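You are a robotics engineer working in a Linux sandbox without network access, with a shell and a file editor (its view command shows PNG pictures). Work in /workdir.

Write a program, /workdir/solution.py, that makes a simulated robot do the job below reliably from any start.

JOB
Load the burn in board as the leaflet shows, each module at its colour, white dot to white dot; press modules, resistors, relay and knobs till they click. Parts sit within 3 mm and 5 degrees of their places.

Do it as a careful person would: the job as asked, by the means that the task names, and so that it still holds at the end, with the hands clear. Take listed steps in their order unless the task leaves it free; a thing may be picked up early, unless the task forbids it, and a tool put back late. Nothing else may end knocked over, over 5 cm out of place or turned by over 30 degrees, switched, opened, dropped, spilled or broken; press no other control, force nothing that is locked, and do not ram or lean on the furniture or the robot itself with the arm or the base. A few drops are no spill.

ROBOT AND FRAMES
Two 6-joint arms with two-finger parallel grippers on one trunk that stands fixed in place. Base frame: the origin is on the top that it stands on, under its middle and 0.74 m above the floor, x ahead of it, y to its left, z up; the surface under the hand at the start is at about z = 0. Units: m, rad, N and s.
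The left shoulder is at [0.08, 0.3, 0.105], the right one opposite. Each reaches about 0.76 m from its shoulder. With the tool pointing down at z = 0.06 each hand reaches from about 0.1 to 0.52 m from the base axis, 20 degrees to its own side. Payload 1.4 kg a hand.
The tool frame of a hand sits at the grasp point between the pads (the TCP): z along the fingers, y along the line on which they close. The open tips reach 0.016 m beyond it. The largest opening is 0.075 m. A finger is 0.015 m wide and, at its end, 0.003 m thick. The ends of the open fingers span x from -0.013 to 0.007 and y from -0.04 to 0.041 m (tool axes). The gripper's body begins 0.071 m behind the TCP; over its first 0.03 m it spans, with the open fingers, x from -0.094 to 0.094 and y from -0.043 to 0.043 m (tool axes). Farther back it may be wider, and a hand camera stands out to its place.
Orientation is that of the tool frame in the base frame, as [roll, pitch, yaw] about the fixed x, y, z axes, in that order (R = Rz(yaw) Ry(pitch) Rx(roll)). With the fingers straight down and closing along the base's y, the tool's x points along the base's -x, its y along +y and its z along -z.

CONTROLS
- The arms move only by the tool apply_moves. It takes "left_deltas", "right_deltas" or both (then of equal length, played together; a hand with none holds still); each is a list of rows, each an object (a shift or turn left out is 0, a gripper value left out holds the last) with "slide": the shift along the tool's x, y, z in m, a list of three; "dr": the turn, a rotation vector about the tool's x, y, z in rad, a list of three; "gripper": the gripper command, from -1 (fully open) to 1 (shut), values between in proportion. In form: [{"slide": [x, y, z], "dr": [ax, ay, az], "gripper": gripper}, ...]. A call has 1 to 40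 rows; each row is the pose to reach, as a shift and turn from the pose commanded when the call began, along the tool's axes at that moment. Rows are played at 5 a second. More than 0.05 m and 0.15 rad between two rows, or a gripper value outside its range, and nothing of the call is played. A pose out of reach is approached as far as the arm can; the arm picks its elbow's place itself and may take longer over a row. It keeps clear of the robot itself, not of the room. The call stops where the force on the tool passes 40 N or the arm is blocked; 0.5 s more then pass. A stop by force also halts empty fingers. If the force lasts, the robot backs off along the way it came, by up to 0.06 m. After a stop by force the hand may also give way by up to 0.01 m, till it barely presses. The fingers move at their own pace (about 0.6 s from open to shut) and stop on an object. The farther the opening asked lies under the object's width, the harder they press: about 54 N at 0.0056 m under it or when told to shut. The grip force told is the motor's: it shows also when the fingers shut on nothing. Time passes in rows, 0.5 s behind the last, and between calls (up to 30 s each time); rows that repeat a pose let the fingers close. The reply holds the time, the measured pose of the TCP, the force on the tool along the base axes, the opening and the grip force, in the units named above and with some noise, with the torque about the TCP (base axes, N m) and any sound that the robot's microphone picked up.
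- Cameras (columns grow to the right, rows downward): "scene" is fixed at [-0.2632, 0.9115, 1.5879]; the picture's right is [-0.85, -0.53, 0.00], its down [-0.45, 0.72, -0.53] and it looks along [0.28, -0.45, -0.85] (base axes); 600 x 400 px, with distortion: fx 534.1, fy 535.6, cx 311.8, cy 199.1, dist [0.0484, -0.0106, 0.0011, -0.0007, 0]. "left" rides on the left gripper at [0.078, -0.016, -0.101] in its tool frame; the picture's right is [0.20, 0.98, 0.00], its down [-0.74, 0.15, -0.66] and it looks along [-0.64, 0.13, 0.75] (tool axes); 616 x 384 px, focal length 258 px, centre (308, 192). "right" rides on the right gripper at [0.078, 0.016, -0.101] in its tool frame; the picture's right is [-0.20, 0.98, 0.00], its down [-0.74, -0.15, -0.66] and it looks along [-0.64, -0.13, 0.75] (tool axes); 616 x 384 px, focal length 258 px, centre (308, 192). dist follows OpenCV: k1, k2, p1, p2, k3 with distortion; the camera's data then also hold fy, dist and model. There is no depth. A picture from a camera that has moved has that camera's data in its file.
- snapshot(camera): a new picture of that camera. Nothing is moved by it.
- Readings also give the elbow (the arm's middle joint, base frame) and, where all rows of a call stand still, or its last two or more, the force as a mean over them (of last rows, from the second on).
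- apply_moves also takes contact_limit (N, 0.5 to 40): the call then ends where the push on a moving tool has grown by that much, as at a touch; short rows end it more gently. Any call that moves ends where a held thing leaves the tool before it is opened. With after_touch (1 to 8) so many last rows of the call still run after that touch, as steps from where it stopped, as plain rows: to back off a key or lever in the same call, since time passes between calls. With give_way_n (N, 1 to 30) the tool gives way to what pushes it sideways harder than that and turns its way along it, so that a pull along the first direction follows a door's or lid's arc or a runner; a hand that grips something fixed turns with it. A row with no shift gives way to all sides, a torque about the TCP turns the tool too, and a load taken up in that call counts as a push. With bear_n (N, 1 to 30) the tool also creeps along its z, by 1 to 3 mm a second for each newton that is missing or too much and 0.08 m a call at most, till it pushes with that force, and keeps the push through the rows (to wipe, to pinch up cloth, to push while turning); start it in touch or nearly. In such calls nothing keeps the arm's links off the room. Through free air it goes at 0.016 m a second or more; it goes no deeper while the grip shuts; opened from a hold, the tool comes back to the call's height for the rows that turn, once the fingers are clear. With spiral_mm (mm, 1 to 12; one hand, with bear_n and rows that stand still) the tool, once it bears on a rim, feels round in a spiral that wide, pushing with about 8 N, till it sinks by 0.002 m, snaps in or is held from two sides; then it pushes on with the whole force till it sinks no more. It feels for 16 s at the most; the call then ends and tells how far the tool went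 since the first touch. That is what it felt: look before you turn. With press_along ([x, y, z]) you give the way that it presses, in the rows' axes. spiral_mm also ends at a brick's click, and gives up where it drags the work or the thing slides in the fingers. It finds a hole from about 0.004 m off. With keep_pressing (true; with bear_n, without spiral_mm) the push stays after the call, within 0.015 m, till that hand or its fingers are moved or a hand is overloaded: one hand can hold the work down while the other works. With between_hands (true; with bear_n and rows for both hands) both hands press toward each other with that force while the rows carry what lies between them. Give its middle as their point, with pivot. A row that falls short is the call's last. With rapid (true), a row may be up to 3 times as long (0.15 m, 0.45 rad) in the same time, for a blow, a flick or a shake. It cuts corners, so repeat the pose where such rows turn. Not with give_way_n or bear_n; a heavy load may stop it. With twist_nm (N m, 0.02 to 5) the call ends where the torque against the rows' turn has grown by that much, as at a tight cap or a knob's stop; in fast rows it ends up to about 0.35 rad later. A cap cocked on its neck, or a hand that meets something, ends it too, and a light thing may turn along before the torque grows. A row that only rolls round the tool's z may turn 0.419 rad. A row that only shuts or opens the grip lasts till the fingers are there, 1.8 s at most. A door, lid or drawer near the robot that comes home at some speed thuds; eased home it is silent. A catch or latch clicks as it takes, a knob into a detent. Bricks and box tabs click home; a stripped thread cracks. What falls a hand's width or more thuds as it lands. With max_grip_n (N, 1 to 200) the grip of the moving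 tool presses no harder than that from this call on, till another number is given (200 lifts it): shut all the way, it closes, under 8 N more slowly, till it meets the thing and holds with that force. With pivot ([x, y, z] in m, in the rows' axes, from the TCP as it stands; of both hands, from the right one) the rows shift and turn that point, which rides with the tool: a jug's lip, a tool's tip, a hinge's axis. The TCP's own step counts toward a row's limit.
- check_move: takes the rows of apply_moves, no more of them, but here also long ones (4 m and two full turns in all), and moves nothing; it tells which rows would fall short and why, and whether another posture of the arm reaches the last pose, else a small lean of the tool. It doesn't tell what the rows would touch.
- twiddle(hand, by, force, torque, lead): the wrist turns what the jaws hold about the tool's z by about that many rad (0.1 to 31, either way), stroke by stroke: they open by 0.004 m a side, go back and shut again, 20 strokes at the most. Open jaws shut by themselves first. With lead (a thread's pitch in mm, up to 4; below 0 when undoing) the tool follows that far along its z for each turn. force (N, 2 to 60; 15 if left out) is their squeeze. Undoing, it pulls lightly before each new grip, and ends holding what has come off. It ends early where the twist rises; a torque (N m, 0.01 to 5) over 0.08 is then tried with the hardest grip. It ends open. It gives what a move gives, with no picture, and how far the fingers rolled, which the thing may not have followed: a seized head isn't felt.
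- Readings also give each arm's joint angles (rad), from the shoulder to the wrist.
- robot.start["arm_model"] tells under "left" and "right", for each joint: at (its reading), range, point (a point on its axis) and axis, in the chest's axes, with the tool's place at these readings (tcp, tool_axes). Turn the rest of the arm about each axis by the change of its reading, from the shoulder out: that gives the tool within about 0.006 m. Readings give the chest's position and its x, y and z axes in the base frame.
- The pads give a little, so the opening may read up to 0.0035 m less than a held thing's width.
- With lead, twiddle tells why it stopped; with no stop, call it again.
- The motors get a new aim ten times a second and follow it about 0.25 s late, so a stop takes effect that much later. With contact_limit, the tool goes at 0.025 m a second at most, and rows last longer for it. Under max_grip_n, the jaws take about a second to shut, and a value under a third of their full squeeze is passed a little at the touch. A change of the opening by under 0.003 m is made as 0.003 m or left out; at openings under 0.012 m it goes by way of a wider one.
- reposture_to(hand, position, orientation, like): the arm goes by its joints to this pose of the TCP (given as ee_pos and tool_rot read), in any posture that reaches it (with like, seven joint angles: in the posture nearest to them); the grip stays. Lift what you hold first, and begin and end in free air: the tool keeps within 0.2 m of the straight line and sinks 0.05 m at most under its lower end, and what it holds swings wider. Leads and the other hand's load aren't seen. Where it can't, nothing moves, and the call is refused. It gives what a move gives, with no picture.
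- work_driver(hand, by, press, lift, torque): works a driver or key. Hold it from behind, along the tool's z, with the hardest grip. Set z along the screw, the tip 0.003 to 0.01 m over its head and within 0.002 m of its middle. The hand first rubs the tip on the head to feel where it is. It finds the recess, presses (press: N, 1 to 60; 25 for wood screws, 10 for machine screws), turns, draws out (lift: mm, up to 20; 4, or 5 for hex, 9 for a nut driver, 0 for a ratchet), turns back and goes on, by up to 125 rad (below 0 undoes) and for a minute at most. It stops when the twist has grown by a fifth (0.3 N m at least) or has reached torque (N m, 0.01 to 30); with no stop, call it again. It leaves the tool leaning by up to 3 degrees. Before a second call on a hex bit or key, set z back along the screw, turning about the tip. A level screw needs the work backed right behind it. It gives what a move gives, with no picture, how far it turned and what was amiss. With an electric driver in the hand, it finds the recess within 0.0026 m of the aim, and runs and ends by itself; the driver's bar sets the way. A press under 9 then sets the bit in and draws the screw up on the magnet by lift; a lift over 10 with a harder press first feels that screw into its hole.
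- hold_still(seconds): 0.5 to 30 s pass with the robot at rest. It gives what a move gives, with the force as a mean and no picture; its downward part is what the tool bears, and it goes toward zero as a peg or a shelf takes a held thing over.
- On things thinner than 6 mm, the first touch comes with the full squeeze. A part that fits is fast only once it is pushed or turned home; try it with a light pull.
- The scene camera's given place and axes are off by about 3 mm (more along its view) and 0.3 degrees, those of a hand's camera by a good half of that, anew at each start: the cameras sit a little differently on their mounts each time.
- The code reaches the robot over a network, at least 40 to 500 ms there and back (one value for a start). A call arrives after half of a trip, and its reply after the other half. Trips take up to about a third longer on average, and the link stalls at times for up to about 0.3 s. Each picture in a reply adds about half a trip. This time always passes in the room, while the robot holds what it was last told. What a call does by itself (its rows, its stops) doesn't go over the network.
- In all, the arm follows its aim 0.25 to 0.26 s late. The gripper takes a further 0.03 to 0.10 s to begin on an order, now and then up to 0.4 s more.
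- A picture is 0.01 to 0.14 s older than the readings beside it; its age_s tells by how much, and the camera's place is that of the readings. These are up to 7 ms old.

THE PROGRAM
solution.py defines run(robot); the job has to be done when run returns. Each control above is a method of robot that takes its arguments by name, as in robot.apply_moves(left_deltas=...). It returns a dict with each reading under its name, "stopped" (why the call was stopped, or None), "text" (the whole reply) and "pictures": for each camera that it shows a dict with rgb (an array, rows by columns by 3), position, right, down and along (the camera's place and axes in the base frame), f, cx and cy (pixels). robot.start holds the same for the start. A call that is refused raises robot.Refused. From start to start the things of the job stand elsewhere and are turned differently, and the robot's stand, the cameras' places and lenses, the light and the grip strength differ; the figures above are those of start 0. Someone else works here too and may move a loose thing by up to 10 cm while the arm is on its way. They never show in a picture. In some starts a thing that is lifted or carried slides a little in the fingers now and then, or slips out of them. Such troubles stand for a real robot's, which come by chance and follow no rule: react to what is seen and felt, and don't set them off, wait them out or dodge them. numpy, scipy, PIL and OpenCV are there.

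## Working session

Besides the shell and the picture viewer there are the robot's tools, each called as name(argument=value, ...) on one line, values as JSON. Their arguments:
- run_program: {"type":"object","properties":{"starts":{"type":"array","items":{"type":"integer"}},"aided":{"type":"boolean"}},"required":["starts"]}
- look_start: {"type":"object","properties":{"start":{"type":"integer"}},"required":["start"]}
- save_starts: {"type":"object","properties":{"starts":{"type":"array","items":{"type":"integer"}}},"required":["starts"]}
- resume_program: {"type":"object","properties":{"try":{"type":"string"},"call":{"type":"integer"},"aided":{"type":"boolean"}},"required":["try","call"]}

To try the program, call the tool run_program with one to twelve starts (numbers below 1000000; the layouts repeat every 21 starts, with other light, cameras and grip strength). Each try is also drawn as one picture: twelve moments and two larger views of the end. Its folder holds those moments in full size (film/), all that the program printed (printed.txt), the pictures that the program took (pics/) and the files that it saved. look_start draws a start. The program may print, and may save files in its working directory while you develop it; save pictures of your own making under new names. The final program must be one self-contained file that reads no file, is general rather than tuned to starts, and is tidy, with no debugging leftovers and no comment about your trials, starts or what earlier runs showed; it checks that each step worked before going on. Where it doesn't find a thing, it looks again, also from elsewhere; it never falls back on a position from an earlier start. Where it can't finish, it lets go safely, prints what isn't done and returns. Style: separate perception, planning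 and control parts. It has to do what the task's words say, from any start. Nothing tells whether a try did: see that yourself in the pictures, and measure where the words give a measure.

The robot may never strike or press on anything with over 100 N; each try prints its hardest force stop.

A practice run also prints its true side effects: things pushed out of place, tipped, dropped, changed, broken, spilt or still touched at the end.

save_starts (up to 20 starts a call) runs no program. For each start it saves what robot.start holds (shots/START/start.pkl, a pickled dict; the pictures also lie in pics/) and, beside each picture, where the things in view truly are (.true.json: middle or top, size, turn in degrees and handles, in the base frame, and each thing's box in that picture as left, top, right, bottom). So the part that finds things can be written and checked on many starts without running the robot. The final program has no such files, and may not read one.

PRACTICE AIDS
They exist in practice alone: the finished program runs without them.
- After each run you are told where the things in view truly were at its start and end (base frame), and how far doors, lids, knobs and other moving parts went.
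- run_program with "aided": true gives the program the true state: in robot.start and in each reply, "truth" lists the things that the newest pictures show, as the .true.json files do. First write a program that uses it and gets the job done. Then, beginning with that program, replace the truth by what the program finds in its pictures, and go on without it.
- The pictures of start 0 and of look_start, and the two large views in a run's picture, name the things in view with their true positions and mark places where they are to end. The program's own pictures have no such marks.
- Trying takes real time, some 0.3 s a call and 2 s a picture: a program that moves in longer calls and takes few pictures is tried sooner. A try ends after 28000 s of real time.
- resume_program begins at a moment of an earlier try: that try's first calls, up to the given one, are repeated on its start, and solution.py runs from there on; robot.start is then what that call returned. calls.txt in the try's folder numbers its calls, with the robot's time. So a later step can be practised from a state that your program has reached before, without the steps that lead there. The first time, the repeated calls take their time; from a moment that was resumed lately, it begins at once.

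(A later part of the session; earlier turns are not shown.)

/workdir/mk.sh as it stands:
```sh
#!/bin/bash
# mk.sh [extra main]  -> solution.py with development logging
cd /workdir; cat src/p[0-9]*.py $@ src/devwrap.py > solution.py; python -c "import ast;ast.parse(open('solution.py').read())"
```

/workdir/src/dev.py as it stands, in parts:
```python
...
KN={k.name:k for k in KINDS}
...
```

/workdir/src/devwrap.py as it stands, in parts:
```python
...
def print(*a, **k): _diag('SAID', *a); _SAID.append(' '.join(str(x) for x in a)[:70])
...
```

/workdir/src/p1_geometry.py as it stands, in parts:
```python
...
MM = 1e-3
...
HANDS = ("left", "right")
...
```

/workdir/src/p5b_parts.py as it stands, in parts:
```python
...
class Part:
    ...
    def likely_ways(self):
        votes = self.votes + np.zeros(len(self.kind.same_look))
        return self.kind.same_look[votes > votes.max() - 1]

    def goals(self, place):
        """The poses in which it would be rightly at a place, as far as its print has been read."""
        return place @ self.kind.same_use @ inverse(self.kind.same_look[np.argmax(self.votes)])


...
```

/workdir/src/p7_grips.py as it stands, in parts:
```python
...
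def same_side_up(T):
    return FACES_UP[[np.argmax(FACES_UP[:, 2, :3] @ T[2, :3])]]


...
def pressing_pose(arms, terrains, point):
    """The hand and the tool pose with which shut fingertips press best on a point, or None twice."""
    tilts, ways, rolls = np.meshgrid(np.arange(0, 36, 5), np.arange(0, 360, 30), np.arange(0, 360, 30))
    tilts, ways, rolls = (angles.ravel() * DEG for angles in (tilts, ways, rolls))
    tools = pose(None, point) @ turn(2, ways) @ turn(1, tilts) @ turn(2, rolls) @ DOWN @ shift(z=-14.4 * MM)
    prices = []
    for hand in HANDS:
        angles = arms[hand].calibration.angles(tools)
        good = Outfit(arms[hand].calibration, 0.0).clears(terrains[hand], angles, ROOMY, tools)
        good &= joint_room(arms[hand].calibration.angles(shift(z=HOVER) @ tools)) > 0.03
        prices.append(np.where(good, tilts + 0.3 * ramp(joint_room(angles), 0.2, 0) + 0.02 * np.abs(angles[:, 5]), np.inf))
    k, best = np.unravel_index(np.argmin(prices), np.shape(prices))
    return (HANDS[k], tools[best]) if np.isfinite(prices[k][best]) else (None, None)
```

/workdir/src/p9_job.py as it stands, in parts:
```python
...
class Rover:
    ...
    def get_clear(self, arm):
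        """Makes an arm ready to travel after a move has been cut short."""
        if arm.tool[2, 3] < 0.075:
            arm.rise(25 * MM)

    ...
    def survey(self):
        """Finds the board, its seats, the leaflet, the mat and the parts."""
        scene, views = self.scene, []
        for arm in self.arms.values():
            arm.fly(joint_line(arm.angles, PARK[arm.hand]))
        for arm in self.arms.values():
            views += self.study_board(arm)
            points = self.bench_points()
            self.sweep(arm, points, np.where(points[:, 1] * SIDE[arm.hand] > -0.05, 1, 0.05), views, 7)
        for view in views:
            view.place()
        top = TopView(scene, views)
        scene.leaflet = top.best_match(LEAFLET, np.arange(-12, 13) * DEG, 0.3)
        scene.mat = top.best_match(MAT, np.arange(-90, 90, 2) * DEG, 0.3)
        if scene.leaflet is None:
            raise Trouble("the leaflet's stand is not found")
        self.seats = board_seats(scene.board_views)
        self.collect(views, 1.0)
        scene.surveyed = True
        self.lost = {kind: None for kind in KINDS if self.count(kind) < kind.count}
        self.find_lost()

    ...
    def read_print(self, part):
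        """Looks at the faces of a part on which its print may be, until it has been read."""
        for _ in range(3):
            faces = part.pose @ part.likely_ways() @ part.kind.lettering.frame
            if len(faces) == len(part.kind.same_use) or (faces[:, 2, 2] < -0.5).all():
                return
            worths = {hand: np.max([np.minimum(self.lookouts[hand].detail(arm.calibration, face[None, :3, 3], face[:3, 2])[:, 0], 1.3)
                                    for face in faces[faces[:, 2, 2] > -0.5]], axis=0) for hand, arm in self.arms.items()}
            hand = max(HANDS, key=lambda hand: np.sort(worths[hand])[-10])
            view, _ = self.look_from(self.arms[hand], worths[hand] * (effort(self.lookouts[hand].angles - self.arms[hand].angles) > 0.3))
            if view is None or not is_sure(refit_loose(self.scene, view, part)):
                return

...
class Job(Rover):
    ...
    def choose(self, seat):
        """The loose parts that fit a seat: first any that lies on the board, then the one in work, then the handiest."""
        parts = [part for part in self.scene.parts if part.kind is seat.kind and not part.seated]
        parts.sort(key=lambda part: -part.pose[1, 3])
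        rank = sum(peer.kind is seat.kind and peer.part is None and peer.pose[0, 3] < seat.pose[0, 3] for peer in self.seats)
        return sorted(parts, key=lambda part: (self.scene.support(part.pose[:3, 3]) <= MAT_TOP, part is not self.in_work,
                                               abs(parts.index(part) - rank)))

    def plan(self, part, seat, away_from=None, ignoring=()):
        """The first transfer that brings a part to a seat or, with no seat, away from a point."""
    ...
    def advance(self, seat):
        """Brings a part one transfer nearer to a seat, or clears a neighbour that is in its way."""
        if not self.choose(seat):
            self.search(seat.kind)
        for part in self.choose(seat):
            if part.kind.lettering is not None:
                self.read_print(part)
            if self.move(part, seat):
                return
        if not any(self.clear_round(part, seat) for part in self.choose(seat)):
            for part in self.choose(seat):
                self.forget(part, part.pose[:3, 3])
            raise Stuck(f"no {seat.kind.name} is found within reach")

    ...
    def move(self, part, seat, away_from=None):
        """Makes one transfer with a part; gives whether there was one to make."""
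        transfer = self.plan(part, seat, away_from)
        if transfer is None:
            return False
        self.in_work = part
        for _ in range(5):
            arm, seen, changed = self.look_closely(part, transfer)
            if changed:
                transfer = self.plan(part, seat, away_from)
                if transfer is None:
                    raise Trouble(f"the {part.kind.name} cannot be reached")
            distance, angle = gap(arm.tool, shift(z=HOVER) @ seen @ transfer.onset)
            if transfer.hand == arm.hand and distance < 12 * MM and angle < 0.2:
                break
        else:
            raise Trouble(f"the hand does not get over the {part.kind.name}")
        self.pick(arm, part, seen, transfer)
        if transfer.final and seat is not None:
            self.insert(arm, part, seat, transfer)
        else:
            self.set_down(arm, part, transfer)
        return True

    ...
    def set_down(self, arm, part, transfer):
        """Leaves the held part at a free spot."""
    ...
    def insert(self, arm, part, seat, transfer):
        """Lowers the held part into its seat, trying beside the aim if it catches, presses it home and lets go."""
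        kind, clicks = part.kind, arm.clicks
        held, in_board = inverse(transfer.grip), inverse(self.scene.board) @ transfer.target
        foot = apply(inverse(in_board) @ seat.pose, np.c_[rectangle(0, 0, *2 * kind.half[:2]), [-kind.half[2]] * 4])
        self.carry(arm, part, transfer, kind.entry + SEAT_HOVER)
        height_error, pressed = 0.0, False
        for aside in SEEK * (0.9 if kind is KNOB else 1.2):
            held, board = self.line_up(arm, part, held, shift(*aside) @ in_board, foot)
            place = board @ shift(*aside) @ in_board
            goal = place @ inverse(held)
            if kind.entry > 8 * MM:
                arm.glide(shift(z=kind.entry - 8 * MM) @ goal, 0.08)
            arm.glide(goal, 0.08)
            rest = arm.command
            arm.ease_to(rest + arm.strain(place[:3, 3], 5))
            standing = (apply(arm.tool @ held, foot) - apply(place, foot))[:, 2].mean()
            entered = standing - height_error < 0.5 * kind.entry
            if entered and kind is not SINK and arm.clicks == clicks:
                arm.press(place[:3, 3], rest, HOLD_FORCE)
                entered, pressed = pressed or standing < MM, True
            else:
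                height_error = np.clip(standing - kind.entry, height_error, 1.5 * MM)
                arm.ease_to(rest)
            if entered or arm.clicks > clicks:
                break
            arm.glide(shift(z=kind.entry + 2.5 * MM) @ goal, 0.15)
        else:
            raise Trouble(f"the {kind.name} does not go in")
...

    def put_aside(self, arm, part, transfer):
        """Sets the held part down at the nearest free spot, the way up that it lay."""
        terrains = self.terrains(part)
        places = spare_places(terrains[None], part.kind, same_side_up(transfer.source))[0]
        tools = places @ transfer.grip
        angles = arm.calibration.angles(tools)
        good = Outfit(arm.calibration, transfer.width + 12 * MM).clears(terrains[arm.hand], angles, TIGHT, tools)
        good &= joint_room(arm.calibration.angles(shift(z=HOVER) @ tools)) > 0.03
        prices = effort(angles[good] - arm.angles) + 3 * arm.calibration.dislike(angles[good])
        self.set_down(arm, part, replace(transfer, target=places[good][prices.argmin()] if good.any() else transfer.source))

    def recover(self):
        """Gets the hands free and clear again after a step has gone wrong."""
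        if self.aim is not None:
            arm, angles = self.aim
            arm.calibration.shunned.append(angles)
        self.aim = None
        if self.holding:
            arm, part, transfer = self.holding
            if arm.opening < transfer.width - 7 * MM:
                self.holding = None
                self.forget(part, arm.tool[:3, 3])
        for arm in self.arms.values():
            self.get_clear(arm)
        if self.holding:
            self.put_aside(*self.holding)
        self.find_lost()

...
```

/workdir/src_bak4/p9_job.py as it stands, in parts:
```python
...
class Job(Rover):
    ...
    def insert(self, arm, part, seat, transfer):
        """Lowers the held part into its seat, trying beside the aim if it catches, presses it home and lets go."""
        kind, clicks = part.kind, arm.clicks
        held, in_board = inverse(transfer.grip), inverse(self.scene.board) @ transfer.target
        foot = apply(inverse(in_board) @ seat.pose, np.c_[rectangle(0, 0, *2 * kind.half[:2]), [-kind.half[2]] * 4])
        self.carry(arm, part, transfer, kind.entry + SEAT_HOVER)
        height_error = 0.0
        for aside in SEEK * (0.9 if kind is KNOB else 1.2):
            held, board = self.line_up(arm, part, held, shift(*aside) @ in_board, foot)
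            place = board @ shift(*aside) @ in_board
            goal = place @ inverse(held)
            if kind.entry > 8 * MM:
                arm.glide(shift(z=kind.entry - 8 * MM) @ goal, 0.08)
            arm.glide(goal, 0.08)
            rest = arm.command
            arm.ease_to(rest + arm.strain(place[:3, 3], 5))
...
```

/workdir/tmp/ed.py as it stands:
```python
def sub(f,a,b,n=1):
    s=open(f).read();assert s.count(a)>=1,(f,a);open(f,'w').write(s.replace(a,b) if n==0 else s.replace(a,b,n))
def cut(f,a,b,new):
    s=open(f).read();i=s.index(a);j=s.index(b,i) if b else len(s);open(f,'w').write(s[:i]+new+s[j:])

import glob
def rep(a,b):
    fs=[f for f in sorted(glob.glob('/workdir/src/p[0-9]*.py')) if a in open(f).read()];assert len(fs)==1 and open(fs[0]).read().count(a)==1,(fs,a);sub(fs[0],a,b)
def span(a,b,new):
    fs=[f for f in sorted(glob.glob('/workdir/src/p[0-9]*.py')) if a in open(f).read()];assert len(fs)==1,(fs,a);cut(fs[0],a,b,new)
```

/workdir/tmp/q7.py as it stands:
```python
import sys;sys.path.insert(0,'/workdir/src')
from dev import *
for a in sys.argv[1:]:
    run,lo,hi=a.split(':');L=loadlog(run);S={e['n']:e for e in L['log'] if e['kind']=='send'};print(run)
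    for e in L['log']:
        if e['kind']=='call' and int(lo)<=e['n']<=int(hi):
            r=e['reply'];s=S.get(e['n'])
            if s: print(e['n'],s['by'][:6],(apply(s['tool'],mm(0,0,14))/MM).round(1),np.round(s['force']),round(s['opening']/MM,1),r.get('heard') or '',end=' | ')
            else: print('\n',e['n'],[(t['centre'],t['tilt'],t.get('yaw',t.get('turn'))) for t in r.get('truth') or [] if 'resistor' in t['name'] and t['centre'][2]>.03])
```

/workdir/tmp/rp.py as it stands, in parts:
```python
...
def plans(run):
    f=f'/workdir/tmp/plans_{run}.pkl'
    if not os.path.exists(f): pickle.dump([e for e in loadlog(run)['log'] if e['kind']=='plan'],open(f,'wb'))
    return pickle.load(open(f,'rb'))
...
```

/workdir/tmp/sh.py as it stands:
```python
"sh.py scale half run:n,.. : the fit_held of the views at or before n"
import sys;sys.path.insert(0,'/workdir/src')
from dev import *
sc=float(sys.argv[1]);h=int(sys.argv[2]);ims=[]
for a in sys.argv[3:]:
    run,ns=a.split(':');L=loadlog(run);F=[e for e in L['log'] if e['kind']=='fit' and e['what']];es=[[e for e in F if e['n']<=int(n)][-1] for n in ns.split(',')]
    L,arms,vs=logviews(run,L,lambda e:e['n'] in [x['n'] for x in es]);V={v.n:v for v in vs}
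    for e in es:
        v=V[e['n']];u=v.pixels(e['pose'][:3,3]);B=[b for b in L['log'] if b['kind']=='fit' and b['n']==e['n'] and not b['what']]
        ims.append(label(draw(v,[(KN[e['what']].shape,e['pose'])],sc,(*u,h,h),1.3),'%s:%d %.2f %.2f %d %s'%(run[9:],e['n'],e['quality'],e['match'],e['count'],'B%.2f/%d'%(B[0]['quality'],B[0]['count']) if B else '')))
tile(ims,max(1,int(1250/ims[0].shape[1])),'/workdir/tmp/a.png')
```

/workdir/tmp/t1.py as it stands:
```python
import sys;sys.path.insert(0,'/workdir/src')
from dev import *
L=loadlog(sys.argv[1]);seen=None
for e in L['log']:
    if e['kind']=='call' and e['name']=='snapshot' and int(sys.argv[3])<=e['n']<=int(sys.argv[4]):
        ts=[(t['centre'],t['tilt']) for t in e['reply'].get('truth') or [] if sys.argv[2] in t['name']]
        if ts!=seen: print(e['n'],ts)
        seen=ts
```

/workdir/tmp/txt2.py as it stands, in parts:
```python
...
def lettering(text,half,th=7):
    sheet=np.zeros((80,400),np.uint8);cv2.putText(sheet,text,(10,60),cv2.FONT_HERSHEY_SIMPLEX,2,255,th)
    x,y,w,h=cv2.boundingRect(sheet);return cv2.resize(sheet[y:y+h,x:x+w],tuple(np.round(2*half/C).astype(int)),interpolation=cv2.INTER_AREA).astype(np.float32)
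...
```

```bash
cd /workdir; PYTHONPATH=tmp python - <<'E'
from ed import *
rep("        height_error, pressed = 0.0, False\n","        height_error = 0.0\n")
rep("entered, pressed = pressed or standing < MM, True","entered = standing < MM")
E
awk '$1>=195 && $1<=290' runs/017_start45/diag.txt | cut -c1-130; cat > tmp/q9.py <<'E'
import sys;sys.path.insert(0,'/workdir/tmp')
from rp import *
for P in plans(sys.argv[1]):
    if int(sys.argv[2])<=P['n']<=int(sys.argv[3]):
        T=P['parts'][P['part']][1];print(P['n'],P['seat'],T[:3,3].round(3),T[2,:3].round(1),np.round(P['votes'],1))
E
python tmp/q9.py 017_start45 195 345
```

```text
197  pick resistor left at 0.449 0.344 0.009 tilt 0>0 w28 cost 5.0 final 0 l0.55+0.9
202   down at 0.350 0.325 h0.86+0.3
211  pick resistor left at 0.349 0.327 0.012 tilt 45>35 w28 cost 3.5 final 0 l0.64+0.8
214    call apply_moves {'stopped': 'stopped in row 5 (left hand): the held thing left the tool; the commanded pose is now the mea
214   down at 0.350 0.325 h0.70+0.9
214 SAID resistor 3: the part has slipped from the left hand
221   search resistor -> 4 l0.97+0.9
230  pick resistor left at 0.353 0.329 0.019 tilt 10>10 w12 cost 1.6 final 1 l0.87+0.9 l0.71+0.8
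244   lined up held moved 3.4mm 0.6deg, board off 1.5mm h0.53+0.4 B0.82/648 h0.73+0.5 B0.82/629
249   pressed 2 steps
251 resistor 3: clicked 1 home 1
259  pick resistor left at 0.496 0.196 0.005 tilt 0>0 w28 cost 5.3 final 0 l0.82+0.9
264   down at 0.350 0.325 h0.71+0.3
272  pick resistor left at 0.349 0.325 0.011 tilt 45>35 w28 cost 3.7 final 0 l0.71+0.9
277   down at 0.440 0.350 h0.77+0.9
279   NEWCOMER red module [0.466 0.346 0.015] 1.67 l0.30+0.0 l0.44+0.8
288  pick resistor left at 0.418 0.356 0.019 tilt 10>10 w12 cost 1.7 final 1 l0.75+0.8
202 resistor 3 [0.35  0.325 0.012] [-0. -1.  0.] [-0.9 -1.  -0.9  2.1  2.1 -0.9 -1.  -0.9]
223 resistor 3 [0.354 0.33  0.02 ] [-0. -0.  1.] [ 2.1 -0.8 -1.  -1.  -1.   2.1 -0.8 -1. ]
251 resistor 4 [0.495 0.192 0.006] [-0. -1. -0.] [-1.5 -1.5 -1.5  4.6  4.6 -1.5 -1.5 -1.5]
264 resistor 4 [0.35  0.325 0.012] [ 0. -1. -0.] [-2.5 -2.5 -2.5  6.8  6.8 -2.5 -2.5 -2.5]
277 resistor 4 [0.44  0.353 0.025] [-0. -0. -1.] [-3.1 -3.1 -2.9  7.3  7.3 -3.1 -3.1 -2.9]
279 resistor 4 [0.42  0.356 0.02 ] [0. 0. 1.] [0. 0. 0. 0. 0. 0. 0. 0.]
327 resistor 4 [0.424 0.005 0.037] [ 0. -0.  1.] [-0.7 -0.6  1.8 -0.6 -0.6 -0.7 -0.6  1.8]
341 resistor 4 [0.157 0.14  0.026] [-1. -0.  0.] [-0.7 -0.6  1.8 -0.6 -0.6 -0.7 -0.6  1.8]
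343 resistor 4 [0.157 0.136 0.014] [-0.  0.  1.] [0. 0. 0. 0. 0. 0. 0. 0.]
```

```bash
cd /workdir; cat > tmp/q10.py <<'E'
import sys;sys.path.insert(0,'/workdir/tmp')
from rp import *
out=[]
for run in sys.argv[1:]:
    Ps=plans(run)
    for P,N in zip(Ps,Ps[1:]):
        k=KN[P['parts'][P['part']][0]]
        if k.lettering and P['transfer'] and P['transfer']['final'] and P['seat'] and N['n']-P['n']>14:
            v=np.sort(P['votes']+np.zeros(len(k.same_look)))[::-1];out.append((round(v[0]-v[len(k.same_use)],1),k.name[:3],run[9:],P['n']))
print(len(out),sorted(out)[:22])
E
python tmp/q10.py 017_start{16,17,18,19,44,45,46,47} 016_start{7,8,9,10,11,12,13,14} | sed 's/np.float64//g'
```

```text
96 [((0.0), 'res', '11', 603), ((0.0), 'res', '45', 279), ((0.0), 'res', '45', 343), ((0.0), 'res', '47', 121), ((1.0), 'rel', '7', 265), ((1.1), 'rel', '11', 339), ((2.6), 'res', '14', 156), ((2.6), 'res', '14', 173), ((2.6), 'res', '16', 243), ((3.0), 'rel', '44', 292), ((3.0), 'res', '45', 223), ((4.5), 'res', '11', 162), ((5.3), 'res', '10', 234), ((5.5), 'res', '18', 119), ((5.6), 'res', '17', 342), ((5.7), 'rel', '10', 320), ((6.3), 'res', '17', 290), ((6.3), 'res', '46', 213), ((6.3), 'res', '9', 196), ((6.3), 'res', '9', 217), ((6.4), 'rel', '47', 283), ((6.6), 'rel', '13', 259)]
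```

```bash
cd /workdir; PYTHONPATH=tmp python - <<'E'
from ed import *
rep('''    def goals(self, place):''','''    def is_read(self):
        """Whether it is known which way round it lies."""
        return len(self.likely_ways()) == len(self.kind.same_use)

    def goals(self, place):''')
rep('''        for _ in range(3):
            faces = part.pose @ part.likely_ways() @ part.kind.lettering.frame
            if len(faces) == len(part.kind.same_use) or (faces[:, 2, 2] < -0.5).all():
                return
''','''        for _ in range(3):
            if part.is_read():
                return
            faces = part.pose @ part.likely_ways() @ part.kind.lettering.frame
            if (faces[:, 2, 2] < -0.5).all():
                return
''')
rep('''        for part in self.choose(seat):
            if part.kind.lettering is not None:
                self.read_print(part)
            if self.move(part, seat):
                return
''','''        for part in self.choose(seat):
            self.read_print(part)
            if self.move(part, seat):
                return
''')
rep('''            if changed:
                transfer = self.plan(part, seat, away_from)
''','''            if changed:
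                self.read_print(part)
                transfer = self.plan(part, seat, away_from)
''')
rep('''        if transfer.final and seat is not None:
            self.insert(arm, part, seat, transfer)
        else:
            self.set_down(arm, part, transfer)
''','''        if seat is None or not transfer.final:
            self.set_down(arm, part, transfer)
        elif part.is_read():
            self.insert(arm, part, seat, transfer)
        else:
            self.put_aside(arm, part, transfer, transfer.target)
''')
rep('''    def put_aside(self, arm, part, transfer):
        """Sets the held part down at the nearest free spot, the way up that it lay."""''','''    def put_aside(self, arm, part, transfer, like):
        """Sets the held part down at the nearest free spot, the same way up as in the pose like."""''')
rep("same_side_up(transfer.source))[0]","same_side_up(like))[0]")
rep('''        if self.holding:
            self.put_aside(*self.holding)''','''        if self.holding:
            self.put_aside(arm, part, transfer, transfer.source)''') 
rep('''        for arm in self.arms.values():
            self.get_clear(arm)
        if self.holding:
            self.put_aside(arm''','''        for hand in HANDS:
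            self.get_clear(self.arms[hand])
        if self.holding:
            self.put_aside(arm''')
E
python tmp/t1.py 017_start44 blue 575 606 | cut -c1-250; python tmp/q7.py 017_start44:580:591 | sed 's/  */ /g'; python tmp/sh.py 4 45 017_start44:581
```

```text
581 [([0.362, -0.054, 0.033], 0), ([0.294, -0.006, 0.033], 0), ([0.47, 0.086, 0.009], 0), ([0.362, 0.042, 0.033], 0)]
594 [([0.362, -0.054, 0.033], 0), ([0.294, -0.006, 0.033], 0), ([0.471, 0.072, 0.009], 0), ([0.362, 0.042, 0.033], 0)]
017_start44
580 follow [463. 93.3 41.6] [1. 0. 2.] 49.0 | 
 581 [([0.418, -0.054, 0.038], 0, -90.0), ([0.418, 0.042, 0.038], 0, 90.0), ([0.418, -0.102, 0.038], 0, 90.0), ([0.418, -0.006, 0.038], 0, 90.0)]
582 follow [458.5 94.3 21.6] [ 7. -3. 2.] 49.0 | 583 nudge [458. 94. 20.4] [0. 0. 3.] 49.0 | 584 nudge [459.5 93.4 21.3] [ 2. -1. 2.] 49.0 | 585 nudge [460.7 93.4 20.4] [ 2. -2. 3.] 49.0 | 586 follow [460.6 93.7 19.7] [ 5. -3. 5.] 49.0 | 587 nudge [460. 93.8 18.9] [ 4. -3. 10.] 48.8 | 588 nudge [459.8 93.6 19. ] [ 4. -2. 11.] 49.0 | 589 nudge [460.1 93.7 19.5] [ 2. -1. 10.] 49.0 | 590 set_fi [466.6 86.3 18.4] [-2. 1. 5.] 0.0 | 591 set_fi [476.6 89.5 19.2] [ 3. -1. 8.] 47.8 | 
```

View /workdir/tmp/a.png

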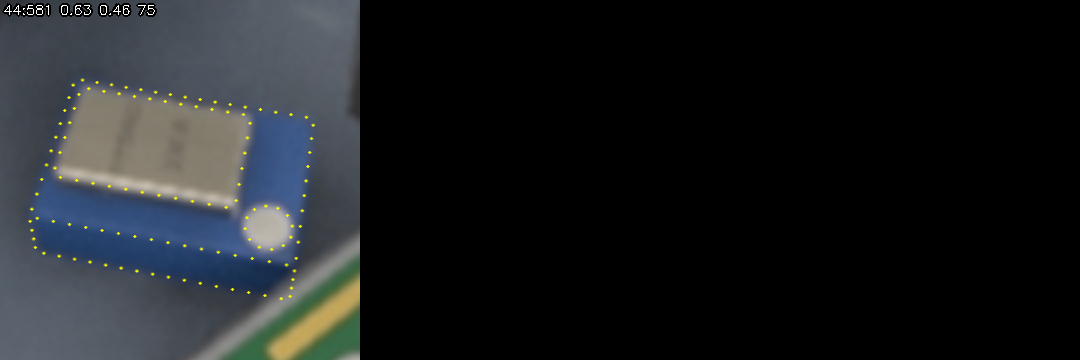

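```bash
cd /workdir && ./mk.sh && python tmp/undef.py; wc -l src/*.py solution.py; ls runs | tail -15
```

```text
undefined set()
unused []
write-only attributes {'chain'}
unknown attributes set()
    73 src/dev.py
    94 src/devwrap.py
    35 src/exp1.py
    34 src/exp2.py
    27 src/exp3.py
    16 src/exp4.py
    64 src/exp5.py
    27 src/exp6.py
    17 src/exp7.py
    80 src/explib.py
    22 src/fake.py
   282 src/p1_geometry.py
   254 src/p2_models.py
   170 src/p3_kinematics.py
   252 src/p4_vision.py
   114 src/p5_perceive.py
   445 src/p5b_parts.py
   128 src/p6_paths.py
   267 src/p7_grips.py
   201 src/p8_arm.py
   559 src/p9_job.py
  2766 solution.py
  5927 total
016_start8
016_start9
017_start15
017_start16
017_start17
017_start18
017_start19
017_start42
017_start43
017_start44
017_start45
017_start46
017_start47
017_start48
s42
```

```bash
cd /workdir && cat src/p9_job.py
```

```text
# ======================================================================================
# Control: the job
# ======================================================================================

PARK = {hand: np.array([0.35 * SIDE[hand], -0.65, 2.15, 1.35, 0, 0]) for hand in HANDS}
OTHER = dict(zip(HANDS, HANDS[::-1]))
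SEEK = np.vstack([[(0, 0)] * 2, circle(0, 0, 1, 6)[[0, 3, 1, 4, 2, 5]], circle(0, 0, 1.8, 6)[:, ::-1]]) * MM
FINGERTIPS = mm((0, -15, 14), (0, 15, 14))
HAND_SPAN = 0.17
HOLD_FORCE, TAP_FORCE = 29, 34
MOST_STEPS, MOST_TROUBLES = 18, 7


class Rover:
    """Moves the arms about the bench, one at a time, and looks round with them."""

    def __init__(self, robot):
        self.arms = {hand: Arm(robot, hand) for hand in HANDS}
        for hand, arm in self.arms.items():
            arm.partner = self.arms[OTHER[hand]]
        self.scene = Scene(self.arms)
        self.lookouts = {hand: Lookouts(hand, HandView(robot.start["pictures"][hand], arm, arm.angles))
                         for hand, arm in self.arms.items()}
        self.seats, self.lost = [], {}

    def terrains(self, *without):
        """The bench alone, and for each hand the bench with the other arm parked."""
        unseen = [] if self.scene.surveyed else [(unseen_shape(self.scene.slack), self.scene.bench)]
        ground = Terrain(self.scene.things(*without) + unseen)
        return {None: ground, **{hand: Terrain([(arm_shape(other, PARK[other]), np.eye(4))], ground) for hand, other in OTHER.items()}}

    def travel(self, arm, goal, terrain, opening=None, load=()):
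        outfit = Outfit(arm.calibration, max(arm.opening, opening or 0), np.reshape(load, (-1, 3)))
        path = plan_route(terrain, outfit, arm.angles, goal)
        if path is None:
            raise Trouble(f"no clear way for the {arm.hand} arm")
        arm.fly(path, 0.8 if len(load) else 1.0, opening)

    def get_clear(self, arm):
        """Makes an arm ready to travel after a move has been cut short."""
        if arm.tool[2, 3] < 0.075:
            arm.rise(25 * MM)

    def park(self, hand):
        arm = self.arms[hand]
        if effort(arm.angles - PARK[hand]) > 0.1:
            self.travel(arm, PARK[hand], self.terrains()[hand])

    def use(self, hand):
        self.park(OTHER[hand])
        return self.arms[hand]

    def look(self, arm):
        view = arm.snapshot()
        view.others = {OTHER[arm.hand]: self.arms[OTHER[arm.hand]].angles}
        return view

    def look_from(self, arm, worth):
        """Takes a picture from the lookout that is worth the most and can be reached; gives its number too."""
        angles, terrain, outfit = self.lookouts[arm.hand].angles, self.terrains()[arm.hand], Outfit(arm.calibration)
        worth = np.where(outfit.clears(terrain, angles, FREE), worth, 0)
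        order = np.argsort(0.04 * effort(angles - arm.angles) - worth / max(worth.max(), 1e-9))
        for k in order[worth[order] > 0][:12]:
            path = None if arm.calibration.dislike(angles[k]) else plan_route(terrain, outfit, arm.angles, angles[k])
            if path is not None:
                self.use(arm.hand)
                try:
                    arm.fly(path, opening=WIDEST)
                    return self.look(arm), k
                except Trouble:
                    arm.calibration.shunned.append(angles[k])
                    self.get_clear(arm)
        return None, None

    def study_board(self, arm, wanted=4):
        """Looks at the board from several sides, which also tells how the arm and its camera truly stand."""
        scene, lookouts = self.scene, self.lookouts[arm.hand]
        views, fits, fresh = [], [], np.ones(len(lookouts.angles))
        for _ in range(wanted + 6):
            board = planar(0.33, 0, -np.pi / 2) if scene.board is None else scene.board
            points = apply(board, BOARD.patches["green"][::12, :3])
            view, k = self.look_from(arm, np.minimum(lookouts.detail(arm.calibration, points), 1.0).sum(1) * fresh)
            if view is None:
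                break
            fresh *= 1 - np.exp(-np.square((lookouts.angles - lookouts.angles[k]) * (1, 1, 1, 1, 1.5, 0.7)).sum(1))
            views.append(view)
            arm.gain, arm.mount = colour_balance(views), fit_mount(views)
            for seen in views:
                seen.renew()
            fit = None if scene.board is None else search_board(view, BOARD, inverse(view.camera) @ board, 4 if len(fits) < 2 else 2)
            if fit is None or fit.quality < 0.62 or fit.count < 300:
                fit = find_board(view, BOARD)
            if fit is not None:
                fits.append((view, fit))
                scene.board = calibrate({hand: self.arms[hand].calibration for hand in HANDS},
                                        [sighting(*pair) for pair in scene.board_views + fits],
                                        view.camera @ fit.pose if scene.board is None else board)
                scene.bench, scene.slack = shift(*scene.board[:2, 3]), 0.0
            if len(fits) == wanted:
                break
        if len(fits) < 2:
            raise Trouble(f"the {arm.hand} camera does not find the board")
        scene.board_views += fits
        return views

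    def sweep(self, arm, points, weights, views, most):
        """Adds pictures until these points of the bench show about as well as this arm can show them."""
        detail = np.minimum(self.lookouts[arm.hand].detail(arm.calibration, points), 0.8)
        for _ in range(most):
            top = TopView(self.scene, views)
            seen = np.max([top.detail(view, points) for view in views] + [np.zeros(len(points))], axis=0)
            worth = np.maximum(detail - seen, 0) ** 2 @ weights
            view, k = self.look_from(arm, worth * (worth > 0.004 * weights.sum()))
            if view is None:
                break
            views.append(view)
            detail[np.square(self.lookouts[arm.hand].angles - view.angles).sum(1) < 0.1] = 0

    def bench_points(self):
        points = bench_grid(0.025).reshape(-1, 3)
        x, y, _ = (points - self.scene.bench[:3, 3]).T
        return points[(np.abs(y) < 0.48) & (points[:, 0] > 0.04) & (x < 0.35) & ((x < 0.22) | (np.abs(y) > 0.15))]

    def survey(self):
        """Finds the board, its seats, the leaflet, the mat and the parts."""
        scene, views = self.scene, []
        for arm in self.arms.values():
            arm.fly(joint_line(arm.angles, PARK[arm.hand]))
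        for arm in self.arms.values():
            views += self.study_board(arm)
            points = self.bench_points()
            self.sweep(arm, points, np.where(points[:, 1] * SIDE[arm.hand] > -0.05, 1, 0.05), views, 7)
        for view in views:
            view.place()
        top = TopView(scene, views)
        scene.leaflet = top.best_match(LEAFLET, np.arange(-12, 13) * DEG, 0.3)
        scene.mat = top.best_match(MAT, np.arange(-90, 90, 2) * DEG, 0.3)
        if scene.leaflet is None:
            raise Trouble("the leaflet's stand is not found")
        self.seats = board_seats(scene.board_views)
        self.collect(views, 1.0)
        scene.surveyed = True
        self.lost = {kind: None for kind in KINDS if self.count(kind) < kind.count}
        self.find_lost()

    def count(self, kind):
        return sum(part.kind is kind for part in self.scene.parts)

    def collect(self, views, least):
        """Adds the missing parts that these pictures show with at least this merit."""
        scene, top = self.scene, TopView(self.scene, views)
        for kind in KINDS:
            missing = kind.count - self.count(kind)
            for part in find_parts(scene, views, kind, missing) if missing > 0 else []:
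                if part.merit < least:
                    break
                for mistaken in [other for other in scene.parts if overlaps(part, other)]:
                    self.forget(mistaken, None)
                scene.parts.append(part)
                if kind.lettering is not None:
                    for view in top.best_views(part.pose[:3, 3] + mm((0, 0, 20), (15, 0, 5), (-15, 0, 5)), 5):
                        refit_loose(scene, view, part)

    def notice_newcomers(self, view, near):
        """Adds the parts that someone has moved to round a point; gives whether there were any.

        Their earlier places count as taken until a close look shows them empty.
        """
        known = len(self.scene.parts)
        for kind in KINDS:
            if sum(part.kind is kind and part.seated for part in self.scene.parts) < kind.count:
                self.scene.parts += find_newcomers(self.scene, view, kind, near)
        return len(self.scene.parts) > known

    def search(self, kind, near=None):
        """Looks for a missing part: round where it was last, then all over the bench, and ever less choosy."""
        known, points, views = self.count(kind), self.bench_points(), []
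        stages = [(np.ones(len(points)), 6, least) for least in (1.25, 1.1)]
        if near is not None:
            stages.insert(0, (1.0 * (np.linalg.norm((points - near)[:, :2], axis=1) < 0.14), 2, 1.3))
        for weights, most, least in stages:
            for hand in sorted(HANDS, key=lambda hand: -SIDE[hand] * (weights @ points[:, 1])):
                taken = len(views)
                self.sweep(self.arms[hand], points, weights * np.where(points[:, 1] * SIDE[hand] > -0.1, 1, 0.1), views, most)
                if len(views) > taken:
                    self.collect(views, least)
                if self.count(kind) > known:
                    return
        if views:
            self.collect(views, 0.7)

    def read_print(self, part):
        """Looks at the faces of a part on which its print may be, until it has been read."""
        for _ in range(3):
            if part.is_read():
                return
            faces = part.pose @ part.likely_ways() @ part.kind.lettering.frame
            if (faces[:, 2, 2] < -0.5).all():
                return
            worths = {hand: np.max([np.minimum(self.lookouts[hand].detail(arm.calibration, face[None, :3, 3], face[:3, 2])[:, 0], 1.3)
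                                    for face in faces[faces[:, 2, 2] > -0.5]], axis=0) for hand, arm in self.arms.items()}
            hand = max(HANDS, key=lambda hand: np.sort(worths[hand])[-10])
            view, _ = self.look_from(self.arms[hand], worths[hand] * (effort(self.lookouts[hand].angles - self.arms[hand].angles) > 0.3))
            if view is None or not is_sure(refit_loose(self.scene, view, part)):
                return

    def relocate(self, view, part):
        """Finds a part anew in a close picture; gives its pose as this arm sees it."""
        scene = self.scene
        fit = refit_loose(scene, view, part)
        if merit(fit) < 1.3:
            fit = best_fit([fit, refit_loose(scene, view, part, 7 * MM)])
        if merit(fit) < (1.1 if part.kind in MODULES else 1.5):
            other, blockers = fit_lying(scene, view, part.kind, part.pose[:3, 3], heading(part.pose[:3, 0]), part)
            if best_fit([fit, other], 0.12) is other:
                fit, part.votes = other, print_votes(view, part.kind, other.pose, blockers)
        if is_sure(fit):
            seen = view.camera @ fit.pose
            part.pose = laid_down(scene, part.kind, seen)
            return seen
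        self.disbelieve(part)
        self.collect([view], 1.4)
        raise Trouble(f"the {part.kind.name} is not where it was")

    def forget(self, part, near):
        self.scene.parts.remove(part)
        self.lost[part.kind] = near

    def disbelieve(self, part):
        """Forgets a part that is not at its place, and doubts whatever looks like one there later."""
        self.forget(part, part.pose[:3, 3])
        self.scene.phantoms.append((part.kind, part.pose[:3, 3]))

    def find_lost(self):
        """Looks for the parts that have gone missing, since they could be in the way."""
        while self.lost:
            kind, near = self.lost.popitem()
            if self.count(kind) < kind.count:
                self.search(kind, near)


class Job(Rover):
    """Brings the parts to their seats."""

    def __init__(self, robot):
        super().__init__(robot)
        self.in_work = self.holding = self.aim = None
        self.upset = False

    def choose(self, seat):
        """The loose parts that fit a seat: first any that lies on the board, then the one in work, then the handiest."""
        parts = [part for part in self.scene.parts if part.kind is seat.kind and not part.seated]
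        parts.sort(key=lambda part: -part.pose[1, 3])
        rank = sum(peer.kind is seat.kind and peer.part is None and peer.pose[0, 3] < seat.pose[0, 3] for peer in self.seats)
        return sorted(parts, key=lambda part: (self.scene.support(part.pose[:3, 3]) <= MAT_TOP, part is not self.in_work,
                                               abs(parts.index(part) - rank)))

    def plan(self, part, seat, away_from=None, ignoring=()):
        """The first transfer that brings a part to a seat or, with no seat, away from a point."""
        terrains = self.terrains(part, *ignoring)
        if seat is None:
            goals = spare_places(terrains[None], part.kind, same_side_up(part.pose))[0]
            goals = goals[np.linalg.norm(goals[:, :3, 3] - away_from, axis=1) > HAND_SPAN + part.kind.half.max()]
        else:
            goals = part.goals(self.scene.board @ seat.pose)
        return TransferPlanner(self.arms, terrains, part.kind, part.pose, goals).first_transfer() if len(goals) else None

    def advance(self, seat):
        """Brings a part one transfer nearer to a seat, or clears a neighbour that is in its way."""
        if not self.choose(seat):
            self.search(seat.kind)
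        for part in self.choose(seat):
            self.read_print(part)
            if self.move(part, seat):
                return
        if not any(self.clear_round(part, seat) for part in self.choose(seat)):
            for part in self.choose(seat):
                self.forget(part, part.pose[:3, 3])
            raise Stuck(f"no {seat.kind.name} is found within reach")

    def clear_round(self, part, seat):
        """Moves a neighbour aside that keeps the hands from a part; gives whether there was one."""
        point = part.pose[:3, 3]
        others = [other for other in self.scene.parts if other is not part and not other.seated and distance_to(other, point) < HAND_SPAN]
        others.sort(key=lambda other: distance_to(other, point))
        for count in range(1, len(others) + 1):
            if self.plan(part, seat, None, others[:count]) is not None:
                return any(self.move(other, None, point) for other in others[:count][::-1])
        return False

    def move(self, part, seat, away_from=None):
        """Makes one transfer with a part; gives whether there was one to make."""
        transfer = self.plan(part, seat, away_from)
        if transfer is None:
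            return False
        self.in_work = part
        for _ in range(5):
            arm, seen, changed = self.look_closely(part, transfer)
            if changed:
                self.read_print(part)
                transfer = self.plan(part, seat, away_from)
                if transfer is None:
                    raise Trouble(f"the {part.kind.name} cannot be reached")
            distance, angle = gap(arm.tool, shift(z=HOVER) @ seen @ transfer.onset)
            if transfer.hand == arm.hand and distance < 12 * MM and angle < 0.2:
                break
        else:
            raise Trouble(f"the hand does not get over the {part.kind.name}")
        self.pick(arm, part, seen, transfer)
        if seat is None or not transfer.final:
            self.set_down(arm, part, transfer)
        elif part.is_read():
            self.insert(arm, part, seat, transfer)
        else:
            self.put_aside(arm, part, transfer, transfer.target)
        return True

    def approach(self, arm, tool, height, terrain, opening=None, load=()):
        """Travels to this height above a tool pose."""
        self.aim = arm, arm.calibration.angles(tool)
        self.travel(arm, arm.calibration.angles(shift(z=height) @ tool), terrain, opening, load)

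    def look_closely(self, part, transfer):
        """Looks at a part from just above its grip; gives the arm, the part's pose for it and whether a new plan is due."""
        arm, reading = self.use(transfer.hand), np.argmax(part.votes)
        self.approach(arm, part.pose @ transfer.onset, HOVER, self.terrains()[arm.hand], transfer.opening)
        view = self.look(arm)
        seen = self.relocate(view, part)
        distance, angle = gap(part.pose, transfer.source)
        crowded = self.notice_newcomers(view, part.pose[:3, 3])
        return arm, seen, crowded or distance > 4 * MM or angle > 0.06 or np.argmax(part.votes) != reading

    def pick(self, arm, part, seen, transfer):
        """Goes down round a part, closes on it and lifts it."""
        goal = seen @ transfer.onset
        top = part.pose[2, 3] + np.abs(part.pose[2, :3]) @ part.kind.half
        above = shift(z=np.clip(top + 5 * MM - apply(goal, FINGERTIPS)[:, 2].min(), 0, HOVER)) @ goal
        arm.glide(above, opening=transfer.opening)
        arm.settle(above, FINGERTIPS, 1.5 * MM, 3)
        arm.glide(goal, 0.15)
        arm.settle(goal, FINGERTIPS, 1.0 * MM, 3, upward=1.3)
        arm.set_fingers(0.0)
        if not -4.5 * MM < arm.opening - transfer.width < 2.5 * MM:
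            if arm.opening < 3 * MM:
                self.disbelieve(part)
            arm.set_fingers(transfer.opening)
            raise Trouble(f"the fingers did not close on the {part.kind.name}")
        self.holding = arm, part, transfer
        arm.rise(HOVER)

    def carry(self, arm, part, transfer, height):
        """Carries the held part to this height above its target."""
        self.approach(arm, transfer.target @ transfer.grip, height, self.terrains(part)[arm.hand],
                      load=apply(inverse(transfer.grip), part_points(part.kind)))

    def has_room(self, arm, part, tool):
        """Whether the hand, with the part in it, can take this pose."""
        outfit = Outfit(arm.calibration, arm.opening + 2 * RELEASE_GAP)
        return outfit.clears(self.terrains(part)[arm.hand], arm.calibration.angles(tool[None]), GRAZING, tool[None])[0]

    def set_down(self, arm, part, transfer):
        """Leaves the held part at a free spot."""
        self.carry(arm, part, transfer, HOVER)
        view, held = self.look(arm), inverse(transfer.grip)
        fit = fit_held(view, part.kind, held)
        held = view.mount @ fit.pose if is_traced(fit) else held
        part.pose, goal = view.tool @ held, transfer.target @ inverse(held)
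        if self.notice_newcomers(view, transfer.target[:3, 3]):
            raise Trouble(f"something lies where the {part.kind.name} was to be set down")
        if not self.has_room(arm, part, goal):
            goal = transfer.target @ transfer.grip
        points = part_points(part.kind)
        lowest = min(apply(goal @ held, points)[:, 2].min(), apply(goal, hand_points(arm.hand, 20)[0])[:, 2].min() - 1.5 * MM)
        goal = shift(z=apply(transfer.target, points)[:, 2].min() - lowest - MM) @ goal
        arm.glide(goal, 0.15)
        arm.set_fingers(min(transfer.width + 12 * MM, WIDEST))
        part.pose, self.holding = laid_down(self.scene, part.kind, levelled(arm.tool @ held)), None
        arm.rise(HOVER)

    def sight(self, arm, part, held):
        """The held part's pose in the tool's frame and the board's pose, as one picture shows them."""
        for _ in range(3):
            view = self.look(arm)
            fit = fit_held(view, part.kind, held)
            board = fit_loaded_board(self.scene, view, moved_planes(part.kind.shape.planes, fit.pose))
            if is_traced(fit) and board_is_sure(board):
                part.votes = part.votes + print_votes(view, part.kind, fit.pose)
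                return view.mount @ fit.pose, view.camera @ board.pose
            arm.rise(10 * MM)
        raise Trouble(f"the {part.kind.name} in the fingers and the board do not both show")

    def line_up(self, arm, part, held, in_board, foot):
        """Steers the held part by sight to just above a pose on the board; gives its pose in the hand and the board's."""
        reading = np.argmax(part.votes)
        for _ in range(4):
            held, board = self.sight(arm, part, held)
            if np.argmax(part.votes) != reading:
                raise Trouble(f"the {part.kind.name} is the wrong way round")
            if not self.has_room(arm, part, shift(z=1.5 * MM) @ self.scene.board @ in_board @ inverse(held)):
                raise Trouble(f"the {part.kind.name} has slid too far in the fingers")
            gate, points = shift(z=part.kind.entry + 2.5 * MM) @ board @ in_board @ inverse(held), apply(held, foot)
            far = np.linalg.norm(apply(arm.tool, points) - apply(gate, points), axis=1).max()
            if far > 2 * MM:
                arm.glide(gate, 0.2)
            arm.settle(gate, points, 0.6 * MM)
            if far < 4 * MM:
                break
        return held, board

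    def insert(self, arm, part, seat, transfer):
        """Lowers the held part into its seat, trying beside the aim if it catches, presses it home and lets go."""
        kind, clicks = part.kind, arm.clicks
        held, in_board = inverse(transfer.grip), inverse(self.scene.board) @ transfer.target
        foot = apply(inverse(in_board) @ seat.pose, np.c_[rectangle(0, 0, *2 * kind.half[:2]), [-kind.half[2]] * 4])
        self.carry(arm, part, transfer, kind.entry + SEAT_HOVER)
        height_error = 0.0
        for aside in SEEK * (0.9 if kind is KNOB else 1.2):
            held, board = self.line_up(arm, part, held, shift(*aside) @ in_board, foot)
            place = board @ shift(*aside) @ in_board
            goal = place @ inverse(held)
            if kind.entry > 8 * MM:
                arm.glide(shift(z=kind.entry - 8 * MM) @ goal, 0.08)
            arm.glide(goal, 0.08)
            rest = arm.command
            arm.ease_to(rest + arm.strain(place[:3, 3], 5))
            standing = (apply(arm.tool @ held, foot) - apply(place, foot))[:, 2].mean()
            entered = standing - height_error < 0.5 * kind.entry
            if entered and kind is not SINK and arm.clicks == clicks:
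                arm.press(place[:3, 3], rest, HOLD_FORCE)
                entered = standing < MM
            else:
                height_error = np.clip(standing - kind.entry, height_error, 1.5 * MM)
                arm.ease_to(rest)
            if entered or arm.clicks > clicks:
                break
            arm.glide(shift(z=kind.entry + 2.5 * MM) @ goal, 0.15)
        else:
            raise Trouble(f"the {kind.name} does not go in")
        arm.set_fingers(transfer.width + 2 * RELEASE_GAP)
        part.pose, self.holding = transfer.target, None
        if arm.clicks > clicks:
            part.seated, seat.part = True, part
        arm.rise(HOVER)
        self.confirm(arm, part, seat, arm.clicks > clicks)

    def confirm(self, arm, part, seat, clicked):
        """Takes a part as home if it has clicked or, for a heat sink, if it is seen lying on its posts."""
        home = clicked
        if not clicked:
            view, place = self.look(arm), part.pose
            board = fit_loaded_board(self.scene, view, moved_planes(part.kind.shape.planes, inverse(view.camera) @ place))
            fit = fit_seated(self.scene, view, part, board.pose)
            seen = self.scene.board @ inverse(board.pose) @ fit.pose
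            off = np.abs(apply(seen, part_points(part.kind)) - apply(place, part_points(part.kind))).max(0)
            if is_traced(fit) and off[:2].max() < 2 * MM:
                home = off[2] < 2.5 * MM if part.kind is SINK else self.tap(part, off[2])
            if is_traced(fit) and not home:
                part.pose = seen
        part.seated, seat.part = home, part if home else None
        if not home:
            raise Trouble(f"the {part.kind.name} is not home")

    def tap(self, part, raised):
        """Presses a part that stands in its seat with the shut fingertips; gives whether it clicked."""
        top = part.pose[:3, 3] + (np.abs(part.pose[2, :3]) @ part.kind.half) * UP
        hand, tool = pressing_pose(self.arms, self.terrains(part), top)
        if hand is None:
            return False
        arm = self.use(hand)
        self.approach(arm, tool, raised + 15 * MM, self.terrains()[hand], 0.0)
        view = self.look(arm)
        board = fit_loaded_board(self.scene, view, moved_planes(part.kind.shape.planes, inverse(view.camera) @ part.pose))
        if not board_is_sure(board):
            return False
        goal, clicks = view.camera @ board.pose @ inverse(self.scene.board) @ tool, arm.clicks
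        arm.glide(shift(z=raised + 3 * MM) @ goal, 0.2)
        arm.settle(shift(z=raised + 3 * MM) @ goal, mm((0, 0, 14)), MM)
        arm.glide(goal, 0.08)
        arm.press(top, arm.command, TAP_FORCE)
        arm.rise(HOVER)
        return arm.clicks > clicks

    def put_aside(self, arm, part, transfer, like):
        """Sets the held part down at the nearest free spot, the same way up as in the pose like."""
        terrains = self.terrains(part)
        places = spare_places(terrains[None], part.kind, same_side_up(like))[0]
        tools = places @ transfer.grip
        angles = arm.calibration.angles(tools)
        good = Outfit(arm.calibration, transfer.width + 12 * MM).clears(terrains[arm.hand], angles, TIGHT, tools)
        good &= joint_room(arm.calibration.angles(shift(z=HOVER) @ tools)) > 0.03
        prices = effort(angles[good] - arm.angles) + 3 * arm.calibration.dislike(angles[good])
        self.set_down(arm, part, replace(transfer, target=places[good][prices.argmin()] if good.any() else transfer.source))

    def recover(self):
        """Gets the hands free and clear again after a step has gone wrong."""
        if self.aim is not None:
            arm, angles = self.aim
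            arm.calibration.shunned.append(angles)
        self.aim = None
        if self.holding:
            arm, part, transfer = self.holding
            if arm.opening < transfer.width - 7 * MM:
                self.holding = None
                self.forget(part, arm.tool[:3, 3])
        for hand in HANDS:
            self.get_clear(self.arms[hand])
        if self.holding:
            self.put_aside(arm, part, transfer, transfer.source)
        self.find_lost()

    def fill(self, seat):
        """Works on a seat until its part is home or too much has gone wrong."""
        troubles = 0
        for _ in range(MOST_STEPS):
            if seat.part is not None or troubles >= MOST_TROUBLES:
                break
            try:
                if self.upset:
                    self.recover()
                self.upset, self.aim = False, None
                self.advance(seat)
            except Trouble as trouble:
                print(f"{seat.name}: {trouble}")
                self.upset, troubles = True, troubles + trouble.weight

    def let_go(self):
        """Puts down what is still held and parks both arms."""
        for _ in range(MOST_TROUBLES):
            try:
                self.lost.clear()
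                if self.upset:
                    self.recover()
                for hand in sorted(HANDS, key=lambda hand: -effort(self.arms[hand].angles - PARK[hand])):
                    self.park(hand)
                return
            except Trouble:
                self.upset = True
        print("not done: the arms are not parked")

    def load(self):
        """Fills the seats in the leaflet's order."""
        try:
            self.survey()
        except Trouble as trouble:
            print(f"not done: nothing is loaded, since {trouble}")
        for kinds in ((RESISTOR, RELAY, *MODULES), (SINK,), (KNOB,)):
            for seat in self.seats * 2:
                if seat.kind in kinds:
                    self.fill(seat)
        self.let_go()
        missing = [seat.name for seat in self.seats if seat.part is None]
        if missing:
            print("not done:", ", ".join(missing))


def run(robot):
    Job(robot).load()
```

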